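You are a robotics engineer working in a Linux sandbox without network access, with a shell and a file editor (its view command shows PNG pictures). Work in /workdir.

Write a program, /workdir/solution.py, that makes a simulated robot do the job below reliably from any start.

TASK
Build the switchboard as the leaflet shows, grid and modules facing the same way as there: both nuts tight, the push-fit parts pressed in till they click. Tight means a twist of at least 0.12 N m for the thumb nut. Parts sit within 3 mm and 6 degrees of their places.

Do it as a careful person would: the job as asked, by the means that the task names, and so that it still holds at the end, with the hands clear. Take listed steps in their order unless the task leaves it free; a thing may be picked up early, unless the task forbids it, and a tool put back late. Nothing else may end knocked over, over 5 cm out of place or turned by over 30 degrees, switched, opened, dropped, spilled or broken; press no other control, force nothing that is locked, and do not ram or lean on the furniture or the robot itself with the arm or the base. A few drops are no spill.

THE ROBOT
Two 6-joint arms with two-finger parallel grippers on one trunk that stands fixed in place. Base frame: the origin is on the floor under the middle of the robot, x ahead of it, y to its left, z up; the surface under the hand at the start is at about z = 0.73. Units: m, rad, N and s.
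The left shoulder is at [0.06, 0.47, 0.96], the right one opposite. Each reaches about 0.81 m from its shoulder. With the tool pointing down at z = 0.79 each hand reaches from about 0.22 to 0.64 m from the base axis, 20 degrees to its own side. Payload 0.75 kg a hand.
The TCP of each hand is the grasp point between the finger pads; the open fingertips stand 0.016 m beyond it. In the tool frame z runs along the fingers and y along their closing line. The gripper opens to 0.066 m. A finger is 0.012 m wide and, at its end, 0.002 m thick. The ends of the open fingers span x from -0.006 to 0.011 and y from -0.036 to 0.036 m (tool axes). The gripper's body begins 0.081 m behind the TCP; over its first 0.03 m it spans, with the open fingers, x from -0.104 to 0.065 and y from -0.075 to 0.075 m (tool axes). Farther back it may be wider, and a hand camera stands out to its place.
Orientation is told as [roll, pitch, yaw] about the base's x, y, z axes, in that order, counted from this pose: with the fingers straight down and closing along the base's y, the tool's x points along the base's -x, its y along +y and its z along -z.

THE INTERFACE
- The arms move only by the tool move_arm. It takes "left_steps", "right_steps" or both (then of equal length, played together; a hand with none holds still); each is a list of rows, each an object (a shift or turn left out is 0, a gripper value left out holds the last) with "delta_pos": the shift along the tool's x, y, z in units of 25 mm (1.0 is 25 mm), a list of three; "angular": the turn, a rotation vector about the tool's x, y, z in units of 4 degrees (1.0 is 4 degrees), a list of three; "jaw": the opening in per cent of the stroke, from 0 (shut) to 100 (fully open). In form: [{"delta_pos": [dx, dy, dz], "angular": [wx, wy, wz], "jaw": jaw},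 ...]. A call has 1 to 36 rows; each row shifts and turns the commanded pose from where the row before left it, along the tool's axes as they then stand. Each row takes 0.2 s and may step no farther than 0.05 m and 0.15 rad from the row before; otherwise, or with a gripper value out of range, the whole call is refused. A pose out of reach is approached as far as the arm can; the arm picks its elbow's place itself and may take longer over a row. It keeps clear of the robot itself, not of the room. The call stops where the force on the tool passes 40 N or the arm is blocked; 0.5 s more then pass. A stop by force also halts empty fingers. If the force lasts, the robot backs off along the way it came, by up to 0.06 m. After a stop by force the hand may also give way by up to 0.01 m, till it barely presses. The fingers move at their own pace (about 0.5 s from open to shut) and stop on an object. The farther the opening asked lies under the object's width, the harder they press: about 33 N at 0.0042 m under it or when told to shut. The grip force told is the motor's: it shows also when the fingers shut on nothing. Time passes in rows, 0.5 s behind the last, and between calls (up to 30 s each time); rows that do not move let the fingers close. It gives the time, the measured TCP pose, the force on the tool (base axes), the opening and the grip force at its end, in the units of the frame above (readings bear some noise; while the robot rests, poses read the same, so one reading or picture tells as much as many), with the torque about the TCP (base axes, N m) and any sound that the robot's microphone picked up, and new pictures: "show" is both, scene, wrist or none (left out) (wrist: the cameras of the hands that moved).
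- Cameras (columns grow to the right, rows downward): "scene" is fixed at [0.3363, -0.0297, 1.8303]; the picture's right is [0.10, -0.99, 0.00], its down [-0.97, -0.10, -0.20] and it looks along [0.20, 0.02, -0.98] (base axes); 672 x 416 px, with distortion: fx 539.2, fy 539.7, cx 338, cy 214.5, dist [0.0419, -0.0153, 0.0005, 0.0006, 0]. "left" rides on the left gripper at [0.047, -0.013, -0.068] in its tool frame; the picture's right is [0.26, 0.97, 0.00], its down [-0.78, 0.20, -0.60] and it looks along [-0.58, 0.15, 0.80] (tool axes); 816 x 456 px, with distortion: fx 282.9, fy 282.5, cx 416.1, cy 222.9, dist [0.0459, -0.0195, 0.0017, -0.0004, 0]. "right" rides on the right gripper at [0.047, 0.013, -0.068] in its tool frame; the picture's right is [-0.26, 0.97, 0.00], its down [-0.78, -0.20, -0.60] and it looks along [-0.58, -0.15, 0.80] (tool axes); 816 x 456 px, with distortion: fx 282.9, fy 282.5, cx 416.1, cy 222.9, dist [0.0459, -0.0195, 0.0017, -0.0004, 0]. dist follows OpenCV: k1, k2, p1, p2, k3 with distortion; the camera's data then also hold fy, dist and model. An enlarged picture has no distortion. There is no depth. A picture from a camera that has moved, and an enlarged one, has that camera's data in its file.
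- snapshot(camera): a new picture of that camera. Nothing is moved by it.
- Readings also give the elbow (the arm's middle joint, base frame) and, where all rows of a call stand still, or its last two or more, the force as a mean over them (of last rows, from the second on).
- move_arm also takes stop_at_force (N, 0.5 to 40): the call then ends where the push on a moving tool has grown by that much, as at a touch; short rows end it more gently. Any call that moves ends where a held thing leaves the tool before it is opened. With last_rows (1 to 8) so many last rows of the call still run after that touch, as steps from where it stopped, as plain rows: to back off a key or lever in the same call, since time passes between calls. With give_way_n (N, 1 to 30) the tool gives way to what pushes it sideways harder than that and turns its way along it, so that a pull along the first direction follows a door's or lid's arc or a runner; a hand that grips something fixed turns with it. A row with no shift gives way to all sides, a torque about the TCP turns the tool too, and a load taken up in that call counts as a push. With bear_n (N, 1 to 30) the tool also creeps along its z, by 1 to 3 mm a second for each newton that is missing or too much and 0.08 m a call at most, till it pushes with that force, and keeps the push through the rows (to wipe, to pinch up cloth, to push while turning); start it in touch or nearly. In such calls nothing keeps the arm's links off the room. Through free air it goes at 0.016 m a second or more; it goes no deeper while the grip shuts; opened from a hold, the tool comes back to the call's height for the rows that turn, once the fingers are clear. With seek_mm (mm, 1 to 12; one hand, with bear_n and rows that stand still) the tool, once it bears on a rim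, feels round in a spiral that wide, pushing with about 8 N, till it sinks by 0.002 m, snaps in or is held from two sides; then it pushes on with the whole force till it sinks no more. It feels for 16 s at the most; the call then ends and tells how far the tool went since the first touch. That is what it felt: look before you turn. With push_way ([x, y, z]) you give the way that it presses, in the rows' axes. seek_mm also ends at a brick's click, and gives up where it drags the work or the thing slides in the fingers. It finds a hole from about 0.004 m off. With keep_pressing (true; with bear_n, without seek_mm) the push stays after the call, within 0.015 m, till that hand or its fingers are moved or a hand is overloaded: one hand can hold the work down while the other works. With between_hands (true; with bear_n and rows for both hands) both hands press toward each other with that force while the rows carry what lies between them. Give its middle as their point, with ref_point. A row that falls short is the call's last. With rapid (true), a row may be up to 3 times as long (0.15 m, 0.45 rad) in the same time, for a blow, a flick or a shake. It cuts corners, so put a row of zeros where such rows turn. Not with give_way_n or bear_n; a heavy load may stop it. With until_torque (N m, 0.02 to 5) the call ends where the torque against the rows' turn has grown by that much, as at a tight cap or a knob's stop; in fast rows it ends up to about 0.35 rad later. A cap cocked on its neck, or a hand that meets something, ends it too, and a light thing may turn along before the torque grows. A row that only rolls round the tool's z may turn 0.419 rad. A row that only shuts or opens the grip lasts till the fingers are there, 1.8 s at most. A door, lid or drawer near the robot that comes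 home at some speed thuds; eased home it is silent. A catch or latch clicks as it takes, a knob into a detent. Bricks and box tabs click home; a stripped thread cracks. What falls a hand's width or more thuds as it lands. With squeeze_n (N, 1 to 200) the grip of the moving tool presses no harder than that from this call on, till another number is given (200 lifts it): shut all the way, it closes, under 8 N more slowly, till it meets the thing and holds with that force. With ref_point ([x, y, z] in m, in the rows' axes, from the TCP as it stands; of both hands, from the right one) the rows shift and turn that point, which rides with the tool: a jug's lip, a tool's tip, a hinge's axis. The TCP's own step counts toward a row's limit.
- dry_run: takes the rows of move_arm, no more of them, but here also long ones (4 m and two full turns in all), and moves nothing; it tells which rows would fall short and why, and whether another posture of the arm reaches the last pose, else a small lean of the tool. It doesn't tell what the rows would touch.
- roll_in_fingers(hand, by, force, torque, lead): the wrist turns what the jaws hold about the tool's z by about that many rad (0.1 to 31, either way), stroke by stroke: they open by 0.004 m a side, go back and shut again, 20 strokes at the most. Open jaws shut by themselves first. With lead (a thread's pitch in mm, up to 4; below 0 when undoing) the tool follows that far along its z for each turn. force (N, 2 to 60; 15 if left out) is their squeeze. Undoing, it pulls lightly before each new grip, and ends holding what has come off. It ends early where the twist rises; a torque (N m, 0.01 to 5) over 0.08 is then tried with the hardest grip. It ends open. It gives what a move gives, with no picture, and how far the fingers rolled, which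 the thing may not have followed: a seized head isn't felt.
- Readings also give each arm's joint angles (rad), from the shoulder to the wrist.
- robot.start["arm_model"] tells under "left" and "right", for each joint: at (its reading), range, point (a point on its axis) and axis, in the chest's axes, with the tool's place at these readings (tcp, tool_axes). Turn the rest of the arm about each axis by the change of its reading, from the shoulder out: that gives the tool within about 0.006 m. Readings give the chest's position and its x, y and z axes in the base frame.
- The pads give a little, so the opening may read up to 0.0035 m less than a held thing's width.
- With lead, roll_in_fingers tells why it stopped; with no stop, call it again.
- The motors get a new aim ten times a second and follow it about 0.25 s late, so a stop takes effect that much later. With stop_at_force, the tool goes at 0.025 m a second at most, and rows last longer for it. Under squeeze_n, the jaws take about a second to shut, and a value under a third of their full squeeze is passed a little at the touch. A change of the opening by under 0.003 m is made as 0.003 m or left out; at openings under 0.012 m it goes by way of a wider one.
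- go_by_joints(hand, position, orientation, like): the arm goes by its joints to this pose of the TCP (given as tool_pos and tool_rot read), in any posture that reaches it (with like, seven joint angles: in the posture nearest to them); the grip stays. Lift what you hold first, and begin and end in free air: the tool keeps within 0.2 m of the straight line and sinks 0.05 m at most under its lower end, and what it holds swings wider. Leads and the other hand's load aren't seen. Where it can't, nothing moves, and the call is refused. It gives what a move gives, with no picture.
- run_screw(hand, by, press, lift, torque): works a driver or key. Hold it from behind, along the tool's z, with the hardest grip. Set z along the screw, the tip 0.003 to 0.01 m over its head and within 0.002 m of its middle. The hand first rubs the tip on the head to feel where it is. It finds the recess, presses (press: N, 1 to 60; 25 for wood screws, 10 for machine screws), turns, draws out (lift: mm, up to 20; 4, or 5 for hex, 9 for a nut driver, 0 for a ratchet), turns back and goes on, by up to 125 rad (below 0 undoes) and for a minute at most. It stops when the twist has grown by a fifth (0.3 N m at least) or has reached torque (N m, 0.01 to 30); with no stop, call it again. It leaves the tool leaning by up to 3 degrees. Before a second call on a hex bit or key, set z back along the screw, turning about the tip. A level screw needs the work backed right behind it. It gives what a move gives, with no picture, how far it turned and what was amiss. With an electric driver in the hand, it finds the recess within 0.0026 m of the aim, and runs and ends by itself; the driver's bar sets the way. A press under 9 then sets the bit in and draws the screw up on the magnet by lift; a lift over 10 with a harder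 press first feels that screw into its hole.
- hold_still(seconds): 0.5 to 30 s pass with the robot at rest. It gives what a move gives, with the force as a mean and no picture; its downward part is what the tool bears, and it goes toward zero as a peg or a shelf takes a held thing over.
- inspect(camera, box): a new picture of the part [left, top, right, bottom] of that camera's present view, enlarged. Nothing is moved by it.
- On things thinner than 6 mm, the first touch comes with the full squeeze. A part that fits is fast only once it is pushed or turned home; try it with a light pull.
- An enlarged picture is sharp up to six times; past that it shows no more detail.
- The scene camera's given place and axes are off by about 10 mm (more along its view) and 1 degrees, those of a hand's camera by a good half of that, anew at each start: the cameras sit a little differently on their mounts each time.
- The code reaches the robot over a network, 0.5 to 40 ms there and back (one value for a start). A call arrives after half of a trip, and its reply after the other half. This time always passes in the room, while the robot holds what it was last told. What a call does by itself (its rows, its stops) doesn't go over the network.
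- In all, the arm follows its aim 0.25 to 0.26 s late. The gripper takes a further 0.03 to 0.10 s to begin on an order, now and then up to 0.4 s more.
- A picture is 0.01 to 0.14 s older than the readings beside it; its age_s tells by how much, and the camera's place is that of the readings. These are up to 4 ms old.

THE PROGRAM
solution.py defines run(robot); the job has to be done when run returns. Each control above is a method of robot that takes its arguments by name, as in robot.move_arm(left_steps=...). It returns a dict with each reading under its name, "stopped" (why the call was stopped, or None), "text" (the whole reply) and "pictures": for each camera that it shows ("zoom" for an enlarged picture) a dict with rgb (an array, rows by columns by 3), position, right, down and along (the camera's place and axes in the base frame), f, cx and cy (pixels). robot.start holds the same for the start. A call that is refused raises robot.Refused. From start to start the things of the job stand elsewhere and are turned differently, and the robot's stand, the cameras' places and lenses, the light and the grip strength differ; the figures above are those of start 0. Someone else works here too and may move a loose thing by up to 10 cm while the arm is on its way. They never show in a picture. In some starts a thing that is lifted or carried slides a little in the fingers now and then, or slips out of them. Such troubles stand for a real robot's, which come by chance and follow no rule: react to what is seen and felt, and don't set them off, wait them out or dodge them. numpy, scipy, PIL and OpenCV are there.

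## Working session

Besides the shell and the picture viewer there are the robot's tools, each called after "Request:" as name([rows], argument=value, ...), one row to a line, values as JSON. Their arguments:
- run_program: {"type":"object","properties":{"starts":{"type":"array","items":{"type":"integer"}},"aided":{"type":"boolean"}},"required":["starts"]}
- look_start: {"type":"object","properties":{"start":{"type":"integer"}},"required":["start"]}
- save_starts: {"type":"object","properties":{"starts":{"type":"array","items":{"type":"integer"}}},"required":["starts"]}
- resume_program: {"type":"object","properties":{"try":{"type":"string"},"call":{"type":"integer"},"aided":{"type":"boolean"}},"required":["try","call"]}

Start 0 reads:
t: 0.0
left_tool_pos: [0.2853, 0.0529, 1.0763]
left_tool_rot: [0.012, 0.009, 0.0]
left_force: [0.2, 0.2, -0.2]
left_torque: [0.04, -0.01, -0.01]
left_finger_gap: 0.0661
left_grasp_force: 0.1
left_joint angles: [1.075, 0.457, 0.0, 0.866, 0.003, 1.833, 1.073]
left_elbow: [0.1488, 0.306, 1.2029]
right_tool_pos: [0.3643, -0.2047, 0.9988]
right_tool_rot: [-0.009, 0.009, 0.0]
right_force: [-0.6, -0.4, -0.9]
right_torque: [0.03, -0.03, 0.02]
right_finger_gap: 0.0661
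right_grasp_force: 0.0
right_joint angles: [0.717, 0.173, 0.0, 1.555, 0.0, 1.428, 0.716]
right_elbow: [0.1431, -0.398, 1.2449]
chest position: [-0.0001, 0.0001, 0.9598]
chest axes: [[1.0, -0.0002, 0.0], [0.0002, 1.0, 0.0], [0.0, 0.0, 1.0]]
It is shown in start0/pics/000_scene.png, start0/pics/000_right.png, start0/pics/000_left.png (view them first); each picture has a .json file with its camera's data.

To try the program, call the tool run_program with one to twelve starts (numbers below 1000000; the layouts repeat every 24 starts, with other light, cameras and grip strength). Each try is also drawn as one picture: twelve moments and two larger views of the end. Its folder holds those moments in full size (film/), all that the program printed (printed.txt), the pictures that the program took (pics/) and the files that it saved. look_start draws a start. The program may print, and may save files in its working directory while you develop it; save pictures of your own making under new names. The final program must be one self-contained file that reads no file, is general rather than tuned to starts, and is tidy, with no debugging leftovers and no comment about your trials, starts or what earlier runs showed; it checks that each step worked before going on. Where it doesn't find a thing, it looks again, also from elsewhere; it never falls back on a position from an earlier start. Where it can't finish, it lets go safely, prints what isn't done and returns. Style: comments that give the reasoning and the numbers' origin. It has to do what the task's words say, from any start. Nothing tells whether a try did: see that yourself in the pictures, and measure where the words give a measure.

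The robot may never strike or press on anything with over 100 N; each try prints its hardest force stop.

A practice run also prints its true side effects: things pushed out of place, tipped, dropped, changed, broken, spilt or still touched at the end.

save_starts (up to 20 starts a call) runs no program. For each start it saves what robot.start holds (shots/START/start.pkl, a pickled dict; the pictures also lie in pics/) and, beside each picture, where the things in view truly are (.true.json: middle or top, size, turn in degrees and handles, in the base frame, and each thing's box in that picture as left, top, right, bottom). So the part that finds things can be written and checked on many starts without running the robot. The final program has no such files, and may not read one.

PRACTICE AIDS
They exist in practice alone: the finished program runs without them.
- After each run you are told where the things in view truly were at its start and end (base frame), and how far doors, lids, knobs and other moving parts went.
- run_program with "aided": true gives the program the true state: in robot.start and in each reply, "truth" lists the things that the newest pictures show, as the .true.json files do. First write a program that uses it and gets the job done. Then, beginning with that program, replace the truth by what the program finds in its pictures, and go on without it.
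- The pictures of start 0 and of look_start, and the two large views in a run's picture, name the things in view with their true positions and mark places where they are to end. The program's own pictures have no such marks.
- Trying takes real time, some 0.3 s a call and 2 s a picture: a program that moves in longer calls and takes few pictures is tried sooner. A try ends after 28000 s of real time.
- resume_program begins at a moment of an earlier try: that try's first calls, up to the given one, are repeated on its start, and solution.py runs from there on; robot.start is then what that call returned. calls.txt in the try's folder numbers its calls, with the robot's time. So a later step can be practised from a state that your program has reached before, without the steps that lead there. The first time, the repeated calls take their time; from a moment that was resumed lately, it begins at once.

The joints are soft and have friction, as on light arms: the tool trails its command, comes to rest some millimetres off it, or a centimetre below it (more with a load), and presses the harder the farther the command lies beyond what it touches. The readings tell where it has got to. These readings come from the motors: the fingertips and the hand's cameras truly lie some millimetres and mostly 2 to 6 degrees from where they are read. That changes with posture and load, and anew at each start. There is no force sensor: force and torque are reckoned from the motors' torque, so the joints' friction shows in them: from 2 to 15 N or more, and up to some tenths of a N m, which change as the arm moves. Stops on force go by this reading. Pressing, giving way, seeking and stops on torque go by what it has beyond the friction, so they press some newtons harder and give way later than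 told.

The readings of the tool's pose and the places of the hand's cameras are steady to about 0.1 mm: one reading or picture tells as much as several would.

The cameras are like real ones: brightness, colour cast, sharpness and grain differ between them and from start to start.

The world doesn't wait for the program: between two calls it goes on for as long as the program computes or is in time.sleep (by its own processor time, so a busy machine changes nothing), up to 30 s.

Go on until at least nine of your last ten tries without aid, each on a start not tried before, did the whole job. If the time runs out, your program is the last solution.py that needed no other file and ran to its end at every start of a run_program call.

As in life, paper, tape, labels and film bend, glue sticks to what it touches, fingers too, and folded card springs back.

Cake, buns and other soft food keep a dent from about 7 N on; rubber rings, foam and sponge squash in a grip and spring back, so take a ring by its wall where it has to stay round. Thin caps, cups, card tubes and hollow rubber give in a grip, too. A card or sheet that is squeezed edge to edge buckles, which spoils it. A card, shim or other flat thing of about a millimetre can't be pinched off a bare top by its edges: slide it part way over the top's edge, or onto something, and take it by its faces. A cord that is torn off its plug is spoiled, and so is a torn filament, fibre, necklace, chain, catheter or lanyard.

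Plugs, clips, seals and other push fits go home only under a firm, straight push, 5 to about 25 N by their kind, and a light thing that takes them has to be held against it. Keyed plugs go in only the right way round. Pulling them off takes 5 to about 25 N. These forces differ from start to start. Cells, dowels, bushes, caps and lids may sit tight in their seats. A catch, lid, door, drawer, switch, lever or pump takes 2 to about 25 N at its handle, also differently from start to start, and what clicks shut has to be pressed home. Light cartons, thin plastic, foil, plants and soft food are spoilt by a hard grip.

```bash
cd /workdir && ls -laR . | head -50 && cat start0/pics/*.json; nproc; python3 -c "import cv2, scipy, numpy; print(cv2.__version__, scipy.__version__, numpy.__version__)"
```

```text
.:
total 16
drwxr-xr-x  4 agent agent 4096 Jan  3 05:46 .
drwxr-xr-x 22 root  root  4096 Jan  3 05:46 ..
drwxr-xr-x  2 agent agent 4096 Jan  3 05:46 pics
drwxr-xr-x  3 agent agent 4096 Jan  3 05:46 start0

./pics:
total 8
drwxr-xr-x 2 agent agent 4096 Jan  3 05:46 .
drwxr-xr-x 4 agent agent 4096 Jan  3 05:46 ..

./start0:
total 12
drwxr-xr-x 3 agent agent 4096 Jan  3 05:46 .
drwxr-xr-x 4 agent agent 4096 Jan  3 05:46 ..
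drwxr-xr-x 2 agent agent 4096 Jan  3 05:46 pics

./start0/pics:
total 1316
drwxr-xr-x 2 agent agent   4096 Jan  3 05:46 .
drwxr-xr-x 3 agent agent   4096 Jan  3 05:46 ..
-rw-r--r-- 1 agent agent    276 Jan  1  1970 000_left.json
-rw-r--r-- 1 agent agent 506950 Jan  1  1970 000_left.png
-rw-r--r-- 1 agent agent    280 Jan  1  1970 000_right.json
-rw-r--r-- 1 agent agent 445899 Jan  1  1970 000_right.png
-rw-r--r-- 1 agent agent    277 Jan  1  1970 000_scene.json
-rw-r--r-- 1 agent agent 369555 Jan  1  1970 000_scene.png
{"position": [0.2381, 0.0395, 1.1449], "right": [-0.255, 0.9668, 0.0139], "down": [0.7813, 0.1976, 0.5921], "along": [0.5697, 0.1619, -0.8058], "f": 282.9, "cx": 416.1, "cy": 222.9, "fy": 282.5, "dist": [0.0459, -0.0195, 0.0017, -0.0004, 0], "model": "radial", "age_s": 0.115}{"position": [0.3175, -0.1913, 1.0666], "right": [0.2555, 0.9667, -0.0116], "down": [0.7813, -0.1994, 0.5914], "along": [0.5695, -0.1602, -0.8063], "f": 282.9, "cx": 416.1, "cy": 222.9, "fy": 282.5, "dist": [0.0459, -0.0195, 0.0017, -0.0004, 0], "model": "radial", "age_s": 0.116}{"position": [0.3363, -0.0297, 1.8303], "right": [0.1039, -0.9946, 0.0], "down": [-0.9744, -0.1017, -0.2006], "along": [0.1995, 0.0208, -0.9797], "f": 539.2, "cx": 338.0, "cy": 214.5, "fy": 539.7, "dist": [0.0419, -0.0153, 0.0005, 0.0006, 0], "model": "radial", "age_s": 0.128}2
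4.12.0 1.16.1 2.3.5
```

View /workdir/start0/pics/000_scene.png

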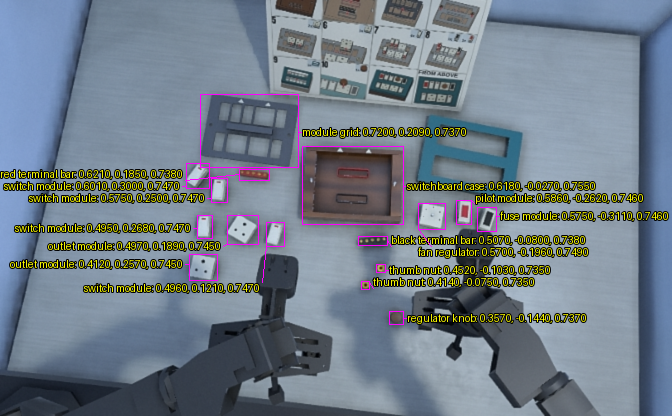

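View /workdir/start0/pics/000_right.png

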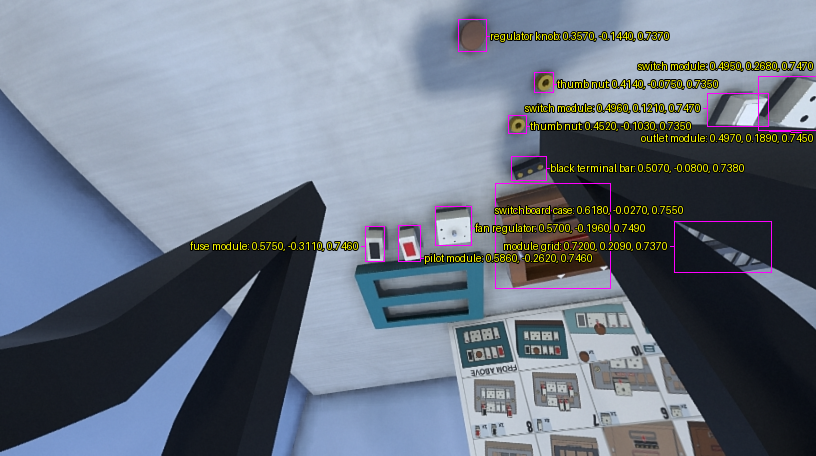

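View /workdir/start0/pics/000_left.png

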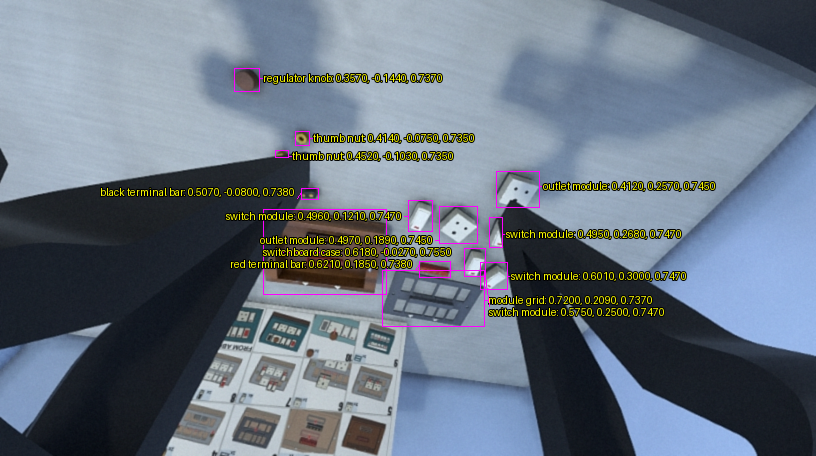

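Request:
save_starts(starts=[0,1,2,3,4,5,6,7,8,9,10,11,12,13,14,15,16,17,18,19])

```text
shots/0: start.pkl, pics/000_scene.true.json, pics/000_right.true.json, pics/000_left.true.json
shots/1: start.pkl, pics/000_scene.true.json, pics/000_right.true.json, pics/000_left.true.json
shots/2: start.pkl, pics/000_scene.true.json, pics/000_right.true.json, pics/000_left.true.json
shots/3: start.pkl, pics/000_scene.true.json, pics/000_right.true.json, pics/000_left.true.json
shots/4: start.pkl, pics/000_scene.true.json, pics/000_right.true.json, pics/000_left.true.json
shots/5: start.pkl, pics/000_scene.true.json, pics/000_right.true.json, pics/000_left.true.json
shots/6: start.pkl, pics/000_scene.true.json, pics/000_right.true.json, pics/000_left.true.json
shots/7: start.pkl, pics/000_scene.true.json, pics/000_right.true.json, pics/000_left.true.json
shots/8: start.pkl, pics/000_scene.true.json, pics/000_right.true.json, pics/000_left.true.json
shots/9: start.pkl, pics/000_scene.true.json, pics/000_right.true.json, pics/000_left.true.json
shots/10: start.pkl, pics/000_scene.true.json, pics/000_right.true.json, pics/000_left.true.json
shots/11: start.pkl, pics/000_scene.true.json, pics/000_right.true.json, pics/000_left.true.json
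shots/12: start.pkl, pics/000_scene.true.json, pics/000_right.true.json, pics/000_left.true.json
shots/13: start.pkl, pics/000_scene.true.json, pics/000_right.true.json, pics/000_left.true.json
shots/14: start.pkl, pics/000_scene.true.json, pics/000_right.true.json, pics/000_left.true.json
shots/15: start.pkl, pics/000_scene.true.json, pics/000_right.true.json, pics/000_left.true.json
shots/16: start.pkl, pics/000_scene.true.json, pics/000_right.true.json, pics/000_left.true.json
shots/17: start.pkl, pics/000_scene.true.json, pics/000_right.true.json, pics/000_left.true.json
shots/18: start.pkl, pics/000_scene.true.json, pics/000_right.true.json, pics/000_left.true.json
shots/19: start.pkl, pics/000_scene.true.json, pics/000_right.true.json, pics/000_left.true.json
```

Request:
look_start(start=1)

```text
t: 0.0
left_tool_pos: [0.3416, 0.0928, 1.0438]
left_tool_rot: [0.01, 0.008, -0.002]
left_force: [-0.6, 0.0, 0.9]
left_torque: [-0.01, -0.01, 0.01]
left_finger_gap: 0.066
left_grasp_force: 0.0
left_joint angles: [0.929, 0.415, 0.0, 1.045, 0.002, 1.696, 0.927]
left_elbow: [0.1652, 0.329, 1.2099]
right_tool_pos: [0.3055, -0.1797, 1.065]
right_tool_rot: [-0.007, 0.005, -0.001]
right_force: [-0.2, -0.5, -0.6]
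right_torque: [-0.03, 0.0, -0.02]
right_finger_gap: 0.066
right_grasp_force: 0.0
right_joint angles: [0.869, 0.077, 0.0, 1.461, 0.0, 1.614, 0.869]
right_elbow: [0.113, -0.407, 1.2551]
chest position: [-0.0001, 0.0001, 0.96]
chest axes: [[1.0, -0.0002, 0.0], [0.0002, 1.0, 0.0], [0.0, 0.0, 1.0]]
pictures: runs/002_start1/pics/000_scene.png, runs/002_start1/pics/000_right.png, runs/002_start1/pics/000_left.png
```

```bash
cd /workdir && ls -R shots/0 runs; cat shots/0/pics/000_scene.true.json; python3 -c "
import pickle
d=pickle.load(open('shots/0/start.pkl','rb'))
for k,v in d.items():
    if k=='pictures':
        for c,p in v.items():
            print(c,{kk:(vv.shape if hasattr(vv,'shape') and kk=='rgb' else vv) for kk,vv in p.items()})
    else: print(k,repr(v))
"
```

```text
runs:
002_start1

runs/002_start1:
pics

runs/002_start1/pics:
000_left.json
000_left.png
000_right.json
000_right.png
000_scene.json
000_scene.png

shots/0:
pics
start.pkl

shots/0/pics:
000_left.json
000_left.png
000_left.true.json
000_right.json
000_right.png
000_right.true.json
000_scene.json
000_scene.png
000_scene.true.json
{"time_s": 0.0, "things": [{"name": "switchboard case", "centre": [0.618, -0.027, 0.755], "size": [0.204, 0.152, 0.051], "yaw": -86.0, "tilt": 0, "foot_top_z": [0.73, 0.781], "box": [302, 146, 403, 224]}, {"name": "module grid", "centre": [0.72, 0.209, 0.737], "size": [0.194, 0.142, 0.014], "yaw": -91.0, "tilt": 0, "foot_top_z": [0.73, 0.744], "box": [200, 94, 298, 167]}, {"name": "red terminal bar", "centre": [0.621, 0.185, 0.738], "size": [0.06, 0.012, 0.016], "yaw": -91.0, "tilt": 0, "foot_top_z": [0.73, 0.746], "box": [239, 169, 269, 180]}, {"name": "black terminal bar", "centre": [0.507, -0.08, 0.738], "size": [0.06, 0.012, 0.016], "yaw": -78.0, "tilt": 0, "foot_top_z":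 [0.73, 0.746], "box": [358, 236, 387, 245]}, {"name": "thumb nut", "centre": [0.452, -0.103, 0.735], "size": [0.016, 0.016, 0.011], "yaw": -54.0, "tilt": 0, "foot_top_z": [0.73, 0.741], "box": [376, 264, 385, 272]}, {"name": "thumb nut", "centre": [0.414, -0.075, 0.735], "size": [0.016, 0.016, 0.011], "yaw": -117.0, "tilt": 0, "foot_top_z": [0.73, 0.741], "box": [361, 281, 369, 289]}, {"name": "pilot module", "centre": [0.586, -0.262, 0.746], "size": [0.023, 0.044, 0.032], "yaw": -91.0, "tilt": 0, "foot_top_z": [0.73, 0.762], "box": [456, 200, 471, 224]}, {"name": "switch module", "centre": [0.495, 0.268, 0.747], "size": [0.023, 0.044, 0.034], "yaw": -85.0, "tilt": 0, "foot_top_z": [0.73, 0.764], "box": [197, 215, 212, 238]}, {"name": "switch module", "centre": [0.601, 0.3, 0.747], "size": [0.023, 0.044, 0.034], "yaw": -117.0, "tilt": 0, "foot_top_z": [0.73, 0.764], "box": [186, 163, 209, 188]}, {"name": "fan regulator", "centre": [0.57, -0.196, 0.749], "size": [0.045, 0.044, 0.038], "yaw": -95.0, "tilt": 0, "foot_top_z": [0.73, 0.768], "box": [418, 203, 445, 229]}, {"name": "fuse module", "centre": [0.575, -0.311, 0.746], "size": [0.023, 0.044, 0.033], "yaw": -105.0, "tilt": 0, "foot_top_z": [0.73, 0.763], "box": [477, 207, 496, 231]}, {"name": "switch module", "centre": [0.575, 0.25, 0.747], "size": [0.023, 0.044, 0.034], "yaw": -89.0, "tilt": 0, "foot_top_z": [0.73, 0.764], "box": [211, 178, 227, 202]}, {"name": "outlet module", "centre": [0.412, 0.257, 0.745], "size": [0.045, 0.044, 0.03], "yaw": -94.0, "tilt": 0, "foot_top_z": [0.73, 0.76], "box": [189, 254, 217, 280]}, {"name": "outlet module", "centre": [0.497, 0.189, 0.745], "size": [0.045, 0.044, 0.03], "yaw": -114.0, "tilt": 0, "foot_top_z": [0.73, 0.76], "box": [227, 215, 258, 244]}, {"name": "switch module",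 "centre": [0.496, 0.121, 0.747], "size": [0.023, 0.044, 0.034], "yaw": -99.0, "tilt": 0, "foot_top_z": [0.73, 0.764], "box": [266, 222, 284, 246]}, {"name": "regulator knob", "centre": [0.357, -0.144, 0.737], "size": [0.025, 0.025, 0.014], "yaw": -107.0, "tilt": 0, "foot_top_z": [0.73, 0.744], "box": [389, 311, 403, 324]}]}stopped None
text 't: 0.0\nleft_tool_pos: [0.2853, 0.0529, 1.0763]\nleft_tool_rot: [0.012, 0.009, 0.0]\nleft_force: [0.2, 0.2, -0.2]\nleft_torque: [0.04, -0.01, -0.01]\nleft_finger_gap: 0.0661\nleft_grasp_force: 0.1\nleft_joint angles: [1.075, 0.457, 0.0, 0.866, 0.003, 1.833, 1.073]\nleft_elbow: [0.1488, 0.306, 1.2029]\nright_tool_pos: [0.3643, -0.2047, 0.9988]\nright_tool_rot: [-0.009, 0.009, 0.0]\nright_force: [-0.6, -0.4, -0.9]\nright_torque: [0.03, -0.03, 0.02]\nright_finger_gap: 0.0661\nright_grasp_force: 0.0\nright_joint angles: [0.717, 0.173, 0.0, 1.555, 0.0, 1.428, 0.716]\nright_elbow: [0.1431, -0.398, 1.2449]\nchest position: [-0.0001, 0.0001, 0.9598]\nchest axes: [[1.0, -0.0002, 0.0], [0.0002, 1.0, 0.0], [0.0, 0.0, 1.0]]'
t 0.0
left_tool_pos [0.2853, 0.0529, 1.0763]
left_tool_rot [0.012, 0.009, 0.0]
left_force [0.2, 0.2, -0.2]
left_torque [0.04, -0.01, -0.01]
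left_finger_gap 0.0661
left_grasp_force 0.1
left_joint angles [1.075, 0.457, 0.0, 0.866, 0.003, 1.833, 1.073]
left_elbow [0.1488, 0.306, 1.2029]
right_tool_pos [0.3643, -0.2047, 0.9988]
right_tool_rot [-0.009, 0.009, 0.0]
right_force [-0.6, -0.4, -0.9]
right_torque [0.03, -0.03, 0.02]
right_finger_gap 0.0661
right_grasp_force 0.0
right_joint angles [0.717, 0.173, 0.0, 1.555, 0.0, 1.428, 0.716]
right_elbow [0.1431, -0.398, 1.2449]
chest position [-0.0001, 0.0001, 0.9598]
chest axes [[1.0, -0.0002, 0.0], [0.0002, 1.0, 0.0], [0.0, 0.0, 1.0]]
scene {'position': array([ 0.3363, -0.0297,  1.8303]), 'right': array([ 0.1039, -0.9946,  0.    ]), 'down': array([-0.9744, -0.1017, -0.2006]), 'along': array([ 0.1995,  0.0208, -0.9797]), 'f': 539.2, 'cx': 338.0, 'cy': 214.5, 'fy': 539.7, 'dist': array([ 0.0419, -0.0153,  0.0005,  0.0006,  0.    ]), 'model': 'radial', 'age_s': 0.128, 'rgb': (416, 672, 3)}
right {'position': array([ 0.3175, -0.1913,  1.0666]), 'right': array([ 0.2555,  0.9667, -0.0116]), 'down': array([ 0.7813, -0.1994,  0.5914]), 'along': array([ 0.5695, -0.1602, -0.8063]), 'f': 282.9, 'cx': 416.1, 'cy': 222.9, 'fy': 282.5, 'dist': array([ 0.0459, -0.0195,  0.0017, -0.0004,  0.    ]), 'model': 'radial', 'age_s': 0.116, 'rgb': (456, 816, 3)}
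left {'position': array([0.2381, 0.0395, 1.1449]), 'right': array([-0.255 ,  0.9668,  0.0139]), 'down': array([0.7813, 0.1976, 0.5921]), 'along': array([ 0.5697,  0.1619, -0.8058]), 'f': 282.9, 'cx': 416.1, 'cy': 222.9, 'fy': 282.5, 'dist': array([ 0.0459, -0.0195,  0.0017, -0.0004,  0.    ]), 'model': 'radial', 'age_s': 0.115, 'rgb': (456, 816, 3)}
arm_model {'left': {'at': [1.0746, 0.45797, 0.0, 0.86586, 0.00332, 1.83312, 1.07408], 'range': [[-3.05433, 3.05433], [-1.81514, 1.22173], [0.0, 0.0], [0.03491, 3.10669], [-3.05433, 3.05433], [-1.8326, 2.19911], [-3.05433, 3.05433]], 'point': [[0.06, 0.47, -0.048], [0.06, 0.47, 0.0], [0.06, 0.47, 0.0], [0.1486, 0.3064, 0.2427], [0.2409, 0.1358, 0.2916], [0.2871, 0.0506, 0.3161], [0.286, 0.0518, 0.2113]], 'axis': [[0.0, 0.0, -1.0], [0.8794, 0.4761, 0.0], [0.0, 0.0, 0.0], [0.8794, 0.4761, 0.0], [-0.4616, 0.8527, -0.2444], [0.8798, 0.4754, -0.0033], [0.0102, -0.0121, 0.9999]], 'slides': [False, False, False, False, False, False, False], 'tcp': [0.2851, 0.053, 0.1163], 'tool_axes': [[-1.0, 0.0006, 0.0095], [0.0007, 0.9999, 0.0121], [-0.0094, 0.0121, -0.9999]]}, 'right': {'at': [0.71733, 0.17244, 0.0, 1.55491, -0.00052, 1.4282, 0.71611], 'range': [[-3.05433, 3.05433], [-1.81514, 1.22173], [0.0, 0.0], [0.03491, 3.10669], [-3.05433, 3.05433], [-1.8326, 2.19911], [-3.05433, 3.05433]], 'point': [[0.06, -0.47, -0.0481], [0.06, -0.47, 0.0], [0.06, -0.47, 0.0], [0.143, -0.3976, 0.2853], [0.2919, -0.2677, 0.2541], [0.3663, -0.2028, 0.2386], [0.3652, -0.2038, 0.1338]], 'axis': [[0.0, 0.0, 1.0], [-0.6574, 0.7535, 0.0], [0.0, 0.0, 0.0], [-0.6574, 0.7535, 0.0], [0.7443, 0.6494, -0.1559], [-0.6575, 0.7535, -0.0005], [-0.0101, -0.0095, -0.9999]], 'slides': [False, False, False, False, False, False, False], 'tcp': [0.3644, -0.2047, 0.0388], 'tool_axes':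 [[-1.0, -0.0005, 0.0093], [-0.0006, 1.0, -0.0095], [-0.0093, -0.0095, -0.9999]]}}
```

Request:
save_starts(starts=[20,21,22,23])

```text
shots/20: start.pkl, pics/000_scene.true.json, pics/000_right.true.json, pics/000_left.true.json
shots/21: start.pkl, pics/000_scene.true.json, pics/000_right.true.json, pics/000_left.true.json
shots/22: start.pkl, pics/000_scene.true.json, pics/000_right.true.json, pics/000_left.true.json
shots/23: start.pkl, pics/000_scene.true.json, pics/000_right.true.json, pics/000_left.true.json
```

View /workdir/runs/002_start1/pics/000_scene.png

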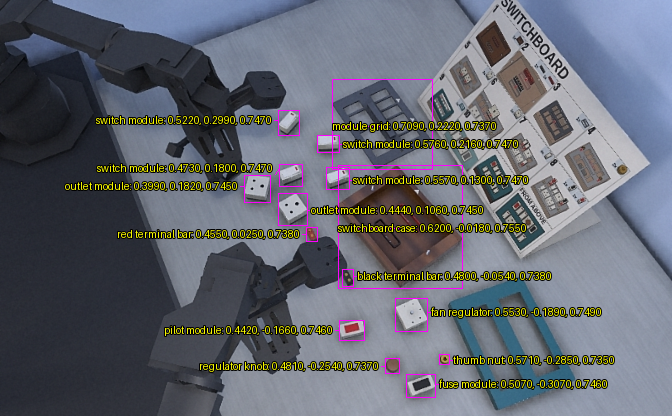

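```bash
cd /workdir && mkdir -p w && cat > w/mont.py <<'E'
import cv2, numpy as np, json, pickle
for g in range(4):
    ims=[]
    for s in range(g*6,g*6+6):
        im=cv2.imread(f'shots/{s}/pics/000_scene.png'); cv2.putText(im,str(s),(5,25),0,0.9,(0,255,255),2); ims.append(im)
    cv2.imwrite(f'w/m{g}.png',np.vstack([np.hstack(ims[i:i+2]) for i in (0,2,4)]))
for s in range(24):
    d=pickle.load(open(f'shots/{s}/start.pkl','rb'))
    c=d['pictures']['scene']
    print(s,c['position'],c['along'],c['f'],c['rgb'].shape,d['pictures']['left']['f'],d['pictures']['left']['rgb'].shape,d['chest position'],d['arm_model']['left']['point'][1])
E
python3 w/mont.py
```

```text
0 [ 0.3363 -0.0297  1.8303] [ 0.1995  0.0208 -0.9797] 539.2 (416, 672, 3) 282.9 (456, 816, 3) [-0.0001, 0.0001, 0.9598] [0.06, 0.47, 0.0]
1 [ 0.3087 -0.3782  1.7789] [ 0.1833  0.3686 -0.9113] 561.3 (416, 672, 3) 282.9 (456, 816, 3) [-0.0001, 0.0001, 0.96] [0.06, 0.47, 0.0]
2 [ 0.0899 -0.4156  1.6438] [ 0.4055  0.4372 -0.8027] 560.7 (416, 672, 3) 282.9 (456, 816, 3) [-0.0, 0.0001, 0.9602] [0.06, 0.47, 0.0]
3 [ 0.3634 -0.1546  1.7835] [ 0.1171  0.1861 -0.9755] 546.7 (416, 672, 3) 282.9 (456, 816, 3) [0.0002, -0.0001, 0.9601] [0.06, 0.47, 0.0]
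4 [0.2229 0.1628 2.1511] [ 0.263  -0.1091 -0.9586] 567.0 (416, 672, 3) 282.9 (456, 816, 3) [-0.0001, 0.0001, 0.9601] [0.06, 0.47, 0.0]
5 [0.2841 0.128  1.7927] [ 0.2783 -0.1533 -0.9482] 560.6 (416, 672, 3) 282.9 (456, 816, 3) [-0.0, -0.0001, 0.96] [0.06, 0.47, 0.0]
6 [0.1378 0.2171 2.1046] [ 0.2565 -0.1373 -0.9567] 533.9 (416, 672, 3) 282.9 (456, 816, 3) [0.0002, 0.0001, 0.9601] [0.06, 0.47, 0.0]
7 [0.3504 0.2555 1.8166] [ 0.161  -0.2288 -0.9601] 454.5 (416, 672, 3) 282.9 (456, 816, 3) [0.0001, 0.0001, 0.9598] [0.06, 0.47, 0.0]
8 [0.3554 0.0287 1.8547] [ 0.1542  0.0051 -0.988 ] 520.6 (416, 672, 3) 282.9 (456, 816, 3) [-0.0002, -0.0002, 0.96] [0.06, 0.47, 0.0]
9 [0.353  0.0158 1.8433] [ 1.122e-01 -1.000e-04 -9.937e-01] 439.8 (416, 672, 3) 282.9 (456, 816, 3) [0.0002, -0.0001, 0.9601] [0.06, 0.47, 0.0]
10 [ 0.359  -0.1343  1.8219] [ 0.1338  0.142  -0.9808] 535.6 (416, 672, 3) 282.9 (456, 816, 3) [-0.0, -0.0001, 0.9599] [0.06, 0.47, 0.0]
11 [0.3614 0.1749 1.7966] [ 0.1344 -0.1111 -0.9847] 389.5 (416, 672, 3) 282.9 (456, 816, 3) [0.0, 0.0001, 0.9601] [0.06, 0.47, 0.0]
12 [ 0.0098 -0.465   1.608 ] [ 0.4802  0.4739 -0.7381] 567.0 (416, 672, 3) 282.9 (456, 816, 3) [0.0, 0.0001, 0.9599] [0.06, 0.47, 0.0]
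13 [0.3183 0.0532 1.8331] [ 0.2391 -0.0392 -0.9702] 559.7 (416, 672, 3) 282.9 (456, 816, 3) [-0.0, 0.0001, 0.96] [0.06, 0.47, 0.0]
14 [0.3639 0.1355 1.8374] [ 0.1717 -0.1728 -0.9699] 513.1 (416, 672, 3) 282.9 (456, 816, 3) [0.0001, -0.0001, 0.9601] [0.06, 0.47, 0.0]
15 [ 0.3448 -0.2271  1.7866] [ 0.2025  0.1942 -0.9598] 509.9 (416, 672, 3) 282.9 (456, 816, 3) [-0.0, -0.0, 0.96] [0.06, 0.47, 0.0]
16 [ 0.0739 -0.5255  1.5802] [ 0.4236  0.5165 -0.7442] 567.0 (416, 672, 3) 282.9 (456, 816, 3) [0.0001, -0.0, 0.96] [0.06, 0.47, 0.0]
17 [ 0.0396 -0.4111  1.6118] [ 0.4458  0.4453 -0.7765] 565.9 (416, 672, 3) 282.9 (456, 816, 3) [0.0001, 0.0002, 0.9599] [0.06, 0.47, 0.0]
18 [0.3521 0.2979 1.796 ] [ 0.1603 -0.2851 -0.945 ] 537.2 (416, 672, 3) 282.9 (456, 816, 3) [-0.0001, 0.0001, 0.96] [0.06, 0.47, 0.0]
19 [0.1696 0.4443 1.6697] [ 0.3459 -0.4324 -0.8327] 565.0 (416, 672, 3) 282.9 (456, 816, 3) [0.0001, 0.0002, 0.9601] [0.06, 0.47, 0.0]
20 [ 0.3457 -0.2042  1.782 ] [ 0.2151  0.1702 -0.9616] 470.9 (416, 672, 3) 282.9 (456, 816, 3) [0.0002, 0.0001, 0.9599] [0.06, 0.47, 0.0]
21 [ 0.3318 -0.3398  1.7677] [ 0.1328  0.3168 -0.9392] 567.0 (416, 672, 3) 282.9 (456, 816, 3) [0.0001, 0.0001, 0.96] [0.06, 0.47, 0.0]
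22 [0.3056 0.0046 1.8185] [ 0.2055  0.0154 -0.9785] 473.8 (416, 672, 3) 282.9 (456, 816, 3) [0.0002, 0.0001, 0.96] [0.06, 0.47, 0.0]
23 [ 0.3658 -0.1245  1.83  ] [ 0.1101  0.1405 -0.984 ] 567.0 (416, 672, 3) 282.9 (456, 816, 3) [0.0001, -0.0001, 0.9601] [0.06, 0.47, 0.0]
```

View /workdir/w/m0.png

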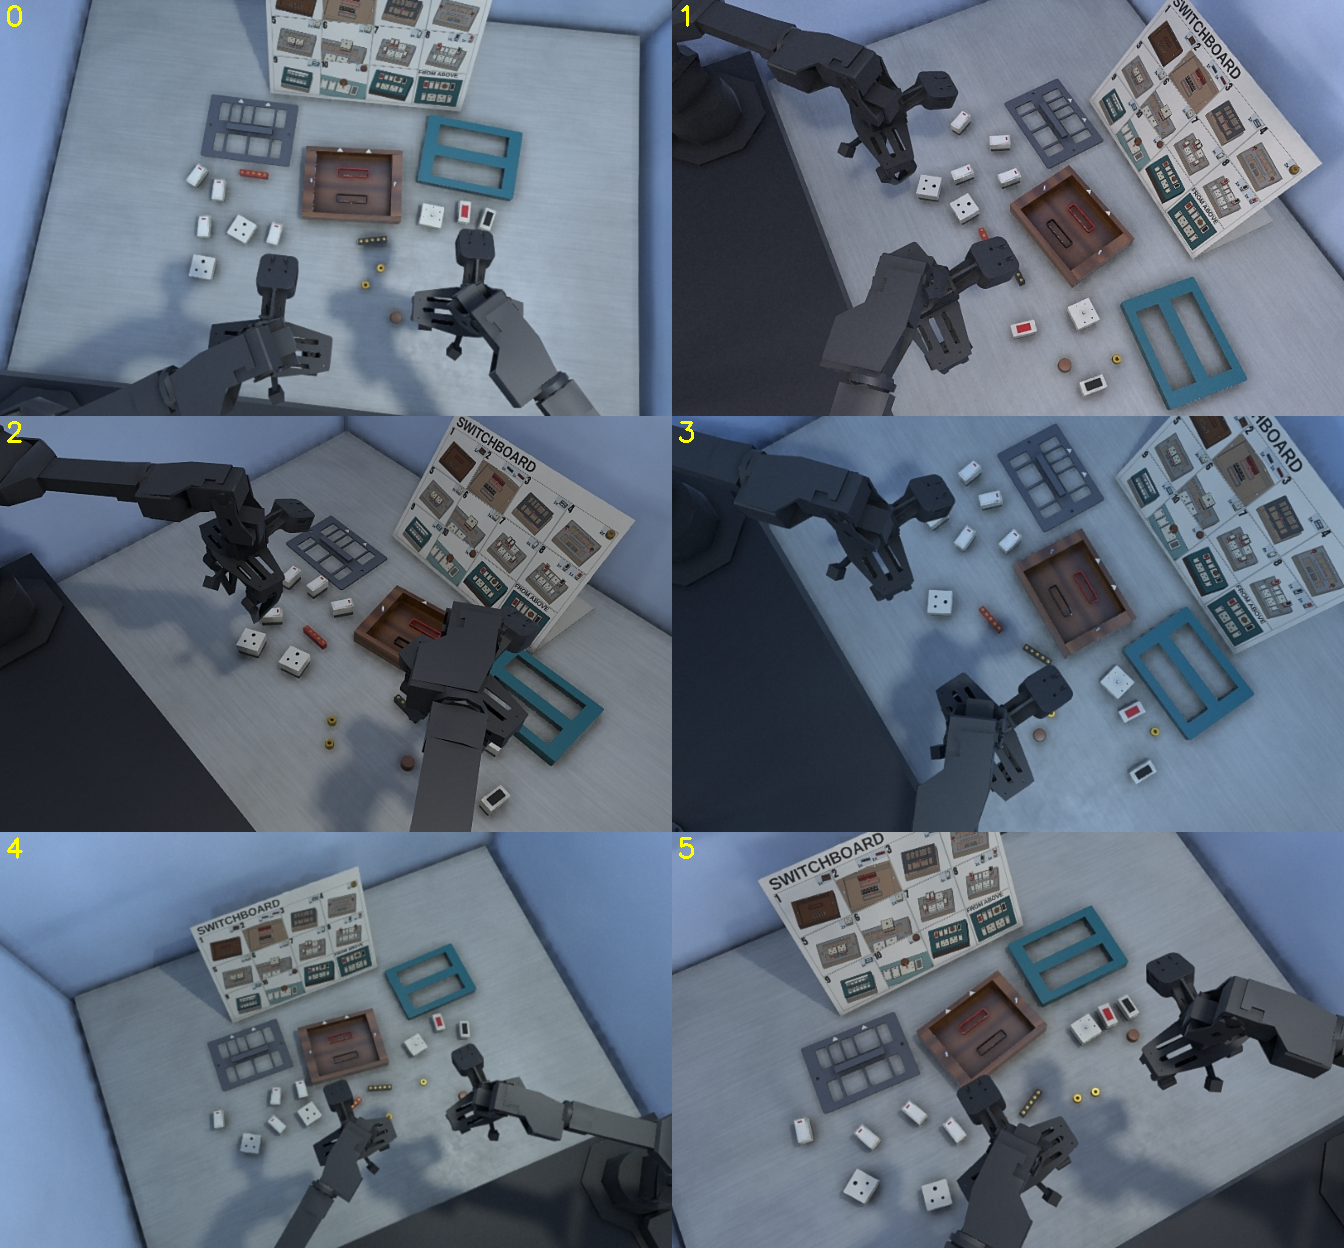

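View /workdir/w/m1.png

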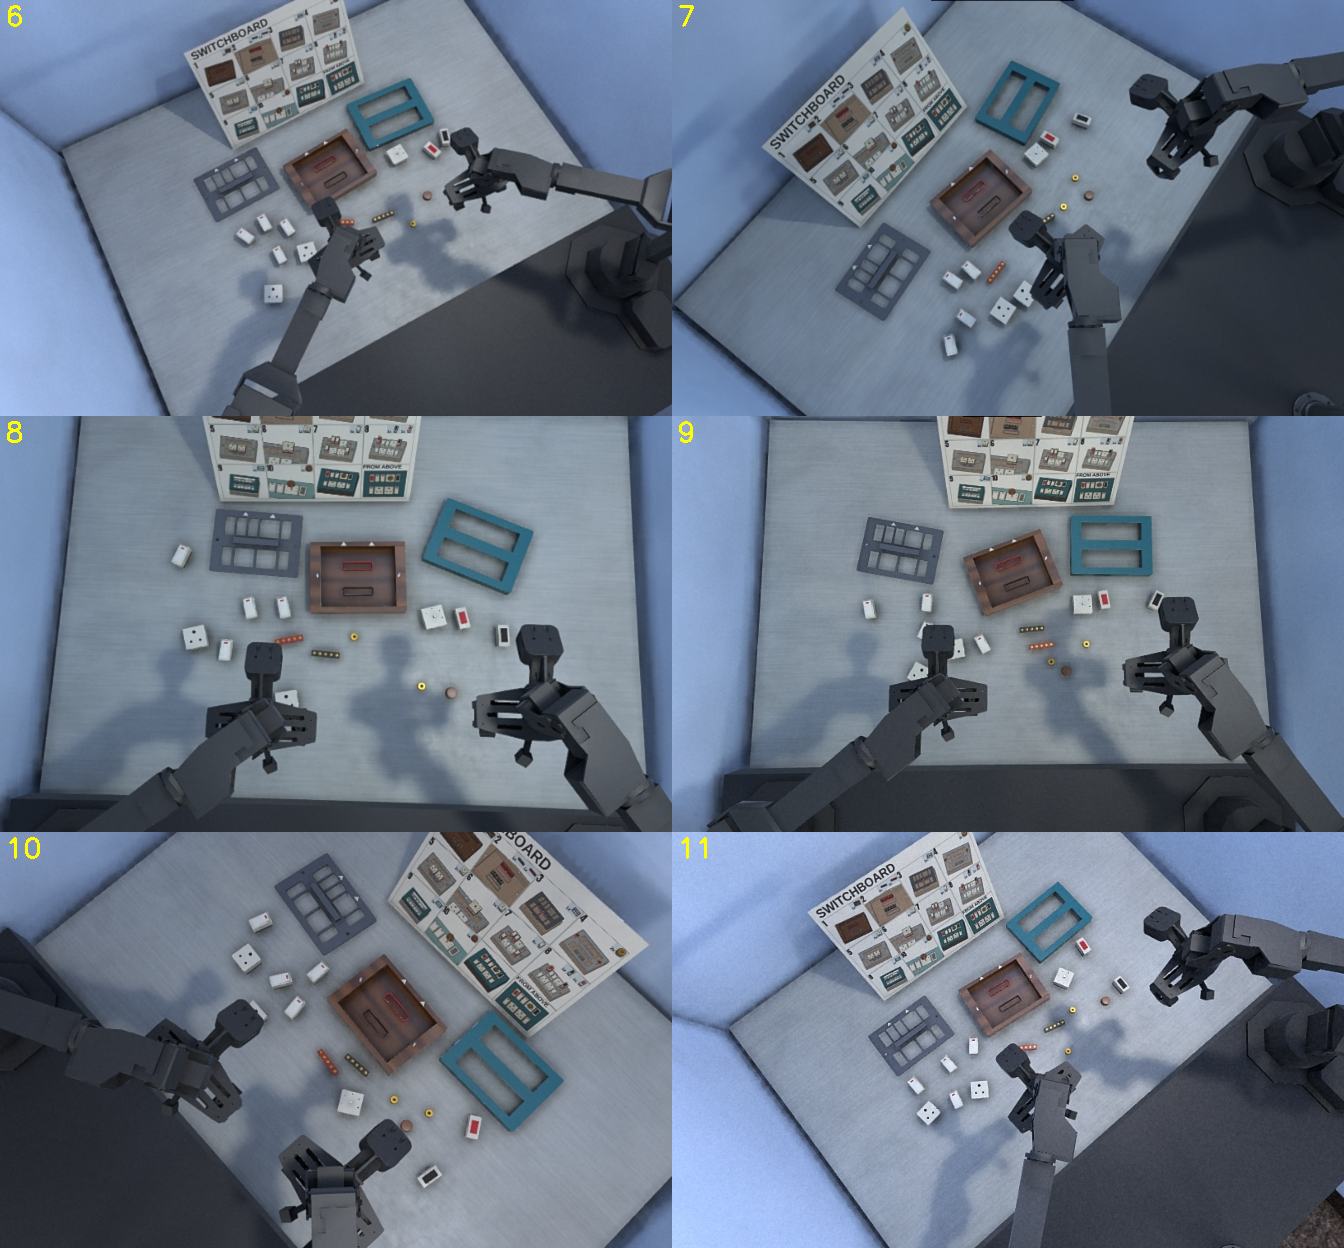

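```bash
cd /workdir && cat > solution.py <<'E'
import numpy as np, cv2
def run(robot):
    print([a for a in dir(robot) if not a.startswith('_')])
    print(robot.start.get('truth'))
    boxes=[[90,0,202,70],[180,0,292,70],[250,0,362,70],[100,50,212,120],[180,40,292,110],[250,20,362,90],[130,110,242,180],[200,90,312,160],[250,60,362,130]]
    for b in [[80,0,360,190]]+boxes+[[240,130,380,260],[125,170,260,290],[330,70,470,220]]:
        r=robot.inspect(camera='scene',box=b)
        z=r['pictures']['zoom']
        print(b,z['rgb'].shape,{k:v for k,v in z.items() if k!='rgb'},r['text'])
E
```

```text
(no output)
```

Request:
run_program(starts=[5], aided=true)

```text
start 5: the program ran to its end; ended at 1 s after 13 calls; force stops 0; side effects: none; picture: runs/004_start5/film.png
truly, at the start (base frame, m): switchboard case middle [0.636, -0.023, 0.755], turned -78.0 degrees; module grid middle [0.696, 0.213, 0.737], turned -94.0 degrees; red terminal bar middle [0.478, 0.041, 0.738], turned -129.0 degrees; black terminal bar middle [0.467, -0.039, 0.738], turned -65.0 degrees; thumb nut middle [0.434, -0.122, 0.735], turned -120.0 degrees; thumb nut middle [0.429, -0.159, 0.735], turned -66.0 degrees; pilot module middle [0.549, -0.255, 0.746], turned -95.0 degrees; switch module middle [0.615, 0.354, 0.747], turned -100.0 degrees; switch module middle [0.55, 0.257, 0.747], turned -67.0 degrees; fan regulator middle [0.544, -0.202, 0.749], turned -84.0 degrees; fuse module middle [0.546, -0.3, 0.746], turned -89.0 degrees; switch module middle [0.486, 0.111, 0.747], turned -79.0 degrees; outlet module middle [0.474, 0.301, 0.745], turned -56.0 degrees; outlet module middle [0.398, 0.19, 0.745], turned -102.0 degrees; switch module middle [0.551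, 0.163, 0.747], turned -67.0 degrees; regulator knob middle [0.493, -0.284, 0.737], turned -107.0 degrees
truly, at the end (base frame, m): switchboard case middle [0.636, -0.023, 0.755], turned -78.0 degrees; module grid middle [0.696, 0.213, 0.737], turned -94.0 degrees; red terminal bar middle [0.478, 0.041, 0.738], turned -129.0 degrees; black terminal bar middle [0.467, -0.039, 0.738], turned -65.0 degrees; thumb nut middle [0.434, -0.122, 0.735], turned -120.0 degrees; thumb nut middle [0.429, -0.159, 0.735], turned -66.0 degrees; pilot module middle [0.549, -0.255, 0.746], turned -95.0 degrees; switch module middle [0.615, 0.354, 0.747], turned -100.0 degrees; switch module middle [0.55, 0.257, 0.747], turned -67.0 degrees; fan regulator middle [0.544, -0.202, 0.749], turned -84.0 degrees; fuse module middle [0.546, -0.3, 0.746], turned -89.0 degrees; switch module middle [0.486, 0.111, 0.747], turned -79.0 degrees; outlet module middle [0.474, 0.301, 0.745], turned -56.0 degrees; outlet module middle [0.398, 0.19, 0.745], turned -102.0 degrees; switch module middle [0.551, 0.163, 0.747], turned -67.0 degrees; regulator knob middle [0.493, -0.284, 0.737], turned -107.0 degrees
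 672, 3) {'position': array([0.2841, 0.128 , 1.7927]), 'right': array([-0.4824, -0.8759,  0.    ]), 'down': array([-0.8305,  0.4574, -0.3177]), 'along': array([ 0.2783, -0.1533, -0.9482]), 'f': 3347.4, 'cx': 942.9, 'cy': 1036.9, 'age_s': 0.035} 5.97 times; it has an f, cx and cy of its own
[250, 20, 362, 90] (416, 672, 3) {'position': array([0.2841, 0.128 , 1.7927]), 'right': array([-0.4824, -0.8759,  0.    ]), 'down': array([-0.8305,  0.4574, -0.3177]), 'along': array([ 0.2783, -0.1533, -0.9482]), 'f': 3359.3, 'cx': 527.3, 'cy': 1159.3, 'age_s': 0.075} 5.99 times; it has an f, cx and cy of its own
[130, 110, 242, 180] (416, 672, 3) {'position': array([0.2841, 0.128 , 1.7927]), 'right': array([-0.4824, -0.8759,  0.    ]), 'down': array([-0.8305,  0.4574, -0.3177]), 'along': array([ 0.2783, -0.1533, -0.9482]), 'f': 3339.4, 'cx': 1238.0, 'cy': 620.5, 'age_s': 0.058} 5.96 times; it has an f, cx and cy of its own
[200, 90, 312, 160] (416, 672, 3) {'position': array([0.2841, 0.128 , 1.7927]), 'right': array([-0.4824, -0.8759,  0.    ]), 'down': array([-0.8305,  0.4574, -0.3177]), 'along': array([ 0.2783, -0.1533, -0.9482]), 'f': 3339.4, 'cx': 823.4, 'cy': 739.4, 'age_s': 0.032} 5.96 times; it has an f, cx and cy of its own
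[250, 60, 362, 130] (416, 672, 3) {'position': array([0.2841, 0.128 , 1.7927]), 'right': array([-0.4824, -0.8759,  0.    ]), 'down': array([-0.8305,  0.4574, -0.3177]), 'along': array([ 0.2783, -0.1533, -0.9482]), 'f': 3347.4, 'cx': 526.6, 'cy': 919.2, 'age_s': 0.072} 5.97 times; it has an f, cx and cy of its own
[240, 130, 380, 260] (416, 672, 3) {'position': array([0.2841, 0.128 , 1.7927]), 'right': array([-0.4824, -0.8759,  0.    ]), 'down': array([-0.8305,  0.4574, -0.3177]), 'along': array([ 0.2783, -0.1533, -0.9482]), 'f': 1797.2, 'cx': 425.5, 'cy': 270.4, 'age_s': 0.046} 3.21 times; it has an f, cx and cy of its own
[125, 170, 260, 290] (416, 672, 3) {'position': array([0.2841, 0.128 , 1.7927]), 'right': array([-0.4824, -0.8759,  0.    ]), 'down': array([-0.8305,  0.4574, -0.3177]), 'along': array([ 0.2783, -0.1533, -0.9482]), 'f': 1948.4, 'cx': 839.6, 'cy': 154.2, 'age_s': 0.086} 3.48 times; it has an f, cx and cy of its own
[330, 70, 470, 220] (416, 672, 3) {'position': array([0.2841, 0.128 , 1.7927]), 'right': array([-0.4824, -0.8759,  0.    ]), 'down': array([-0.8305,  0.4574, -0.3177]), 'along': array([ 0.2783, -0.1533, -0.9482]), 'f': 1559.1, 'cx': 164.0, 'cy': 400.5, 'age_s': 0.069} 2.78 times; it has an f, cx and cy of its own
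```

```bash
cd /workdir && ls -R runs/004_start5; head -c 1500 runs/004_start5/printed.txt; cat runs/004_start5/calls.txt; python3 -c "
import cv2,glob,numpy as np
f=sorted(glob.glob('runs/004_start5/pics/*zoom*.png'));print(f)
ims=[cv2.imread(x) for x in f]
cv2.imwrite('w/a.png',np.vstack([np.hstack(ims[i:i+3]) for i in (1,4,7)]))
cv2.imwrite('w/b.png',np.vstack([np.hstack([ims[0],ims[10]]),np.hstack(ims[11:13])]))
"
```

```text
runs/004_start5:
calls.txt
film
film.png
pics
printed.txt
solution.py

runs/004_start5/film:
00_0s.png
01_0s.png
02_0s.png
03_0s.png
04_0s.png
05_0s.png
06_1s.png
07_1s.png
08_1s.png
09_1s.png
10_1s.png
11_1s.png

runs/004_start5/pics:
000_left.json
000_left.png
000_right.json
000_right.png
000_scene.json
000_scene.png
001_zoom.json
001_zoom.png
002_zoom.json
002_zoom.png
003_zoom.json
003_zoom.png
004_zoom.json
004_zoom.png
005_zoom.json
005_zoom.png
006_zoom.json
006_zoom.png
007_zoom.json
007_zoom.png
008_zoom.json
008_zoom.png
009_zoom.json
009_zoom.png
010_zoom.json
010_zoom.png
011_zoom.json
011_zoom.png
012_zoom.json
012_zoom.png
013_zoom.json
013_zoom.png
['Refused', 'start']
[{'name': 'switchboard case', 'centre': [0.636, -0.023, 0.755], 'size': [0.204, 0.152, 0.051], 'yaw': -78.0, 'tilt': 0, 'foot_top_z': [0.73, 0.781]}, {'name': 'module grid', 'centre': [0.696, 0.213, 0.737], 'size': [0.194, 0.142, 0.014], 'yaw': -94.0, 'tilt': 0, 'foot_top_z': [0.73, 0.744]}, {'name': 'red terminal bar', 'centre': [0.478, 0.041, 0.738], 'size': [0.06, 0.012, 0.016], 'yaw': -129.0, 'tilt': 0, 'foot_top_z': [0.73, 0.746]}, {'name': 'black terminal bar', 'centre': [0.467, -0.039, 0.738], 'size': [0.06, 0.012, 0.016], 'yaw': -65.0, 'tilt': 0, 'foot_top_z': [0.73, 0.746]}, {'name': 'thumb nut', 'centre': [0.434, -0.122, 0.735], 'size': [0.016, 0.016, 0.011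], 'yaw': -120.0, 'tilt': 0, 'foot_top_z': [0.73, 0.741]}, {'name': 'thumb nut', 'centre': [0.429, -0.159, 0.735], 'size': [0.016, 0.016, 0.011], 'yaw': -66.0, 'tilt': 0, 'foot_top_z': [0.73, 0.741]}, {'name': 'pilot module', 'centre': [0.549, -0.255, 0.746], 'size': [0.023, 0.044, 0.032], 'yaw': -95.0, 'tilt': 0, 'foot_top_z': [0.73, 0.762]}, {'name': 'switch module', 'centre': [0.615, 0.354, 0.747], 'size': [0.023, 0.044, 0.034], 'yaw': -100.0, 'tilt': 0, 'foot_top_z': [0.73, 0.764]}, {'name': 'switch module', 'centre': [0.55, 0.257, 0.747], 'size': [0.023, 0.044, 0.034], 'yaw': -67.0, 'tilt': 0, 'foot_top_z': [0.73, 0.764]}, {'name': 'fan regulator', 'centre': [0.544, -0.202, 0.749], 'size': [0.045, 0.044, 0.038], 'yaw': -84.0, 'tilt': 0, 'foot_top_z': [0.73, 0.768]}, {'name': 'fuse module'1 0.1 s inspect
2 0.1 s inspect
3 0.1 s inspect
4 0.2 s inspect
5 0.2 s inspect
6 0.3 s inspect
7 0.3 s inspect
8 0.3 s inspect
9 0.4 s inspect
10 0.4 s inspect
11 0.5 s inspect
12 0.5 s inspect
13 0.6 s inspect
['runs/004_start5/pics/001_zoom.png', 'runs/004_start5/pics/002_zoom.png', 'runs/004_start5/pics/003_zoom.png', 'runs/004_start5/pics/004_zoom.png', 'runs/004_start5/pics/005_zoom.png', 'runs/004_start5/pics/006_zoom.png', 'runs/004_start5/pics/007_zoom.png', 'runs/004_start5/pics/008_zoom.png', 'runs/004_start5/pics/009_zoom.png', 'runs/004_start5/pics/010_zoom.png', 'runs/004_start5/pics/011_zoom.png', 'runs/004_start5/pics/012_zoom.png', 'runs/004_start5/pics/013_zoom.png']
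```

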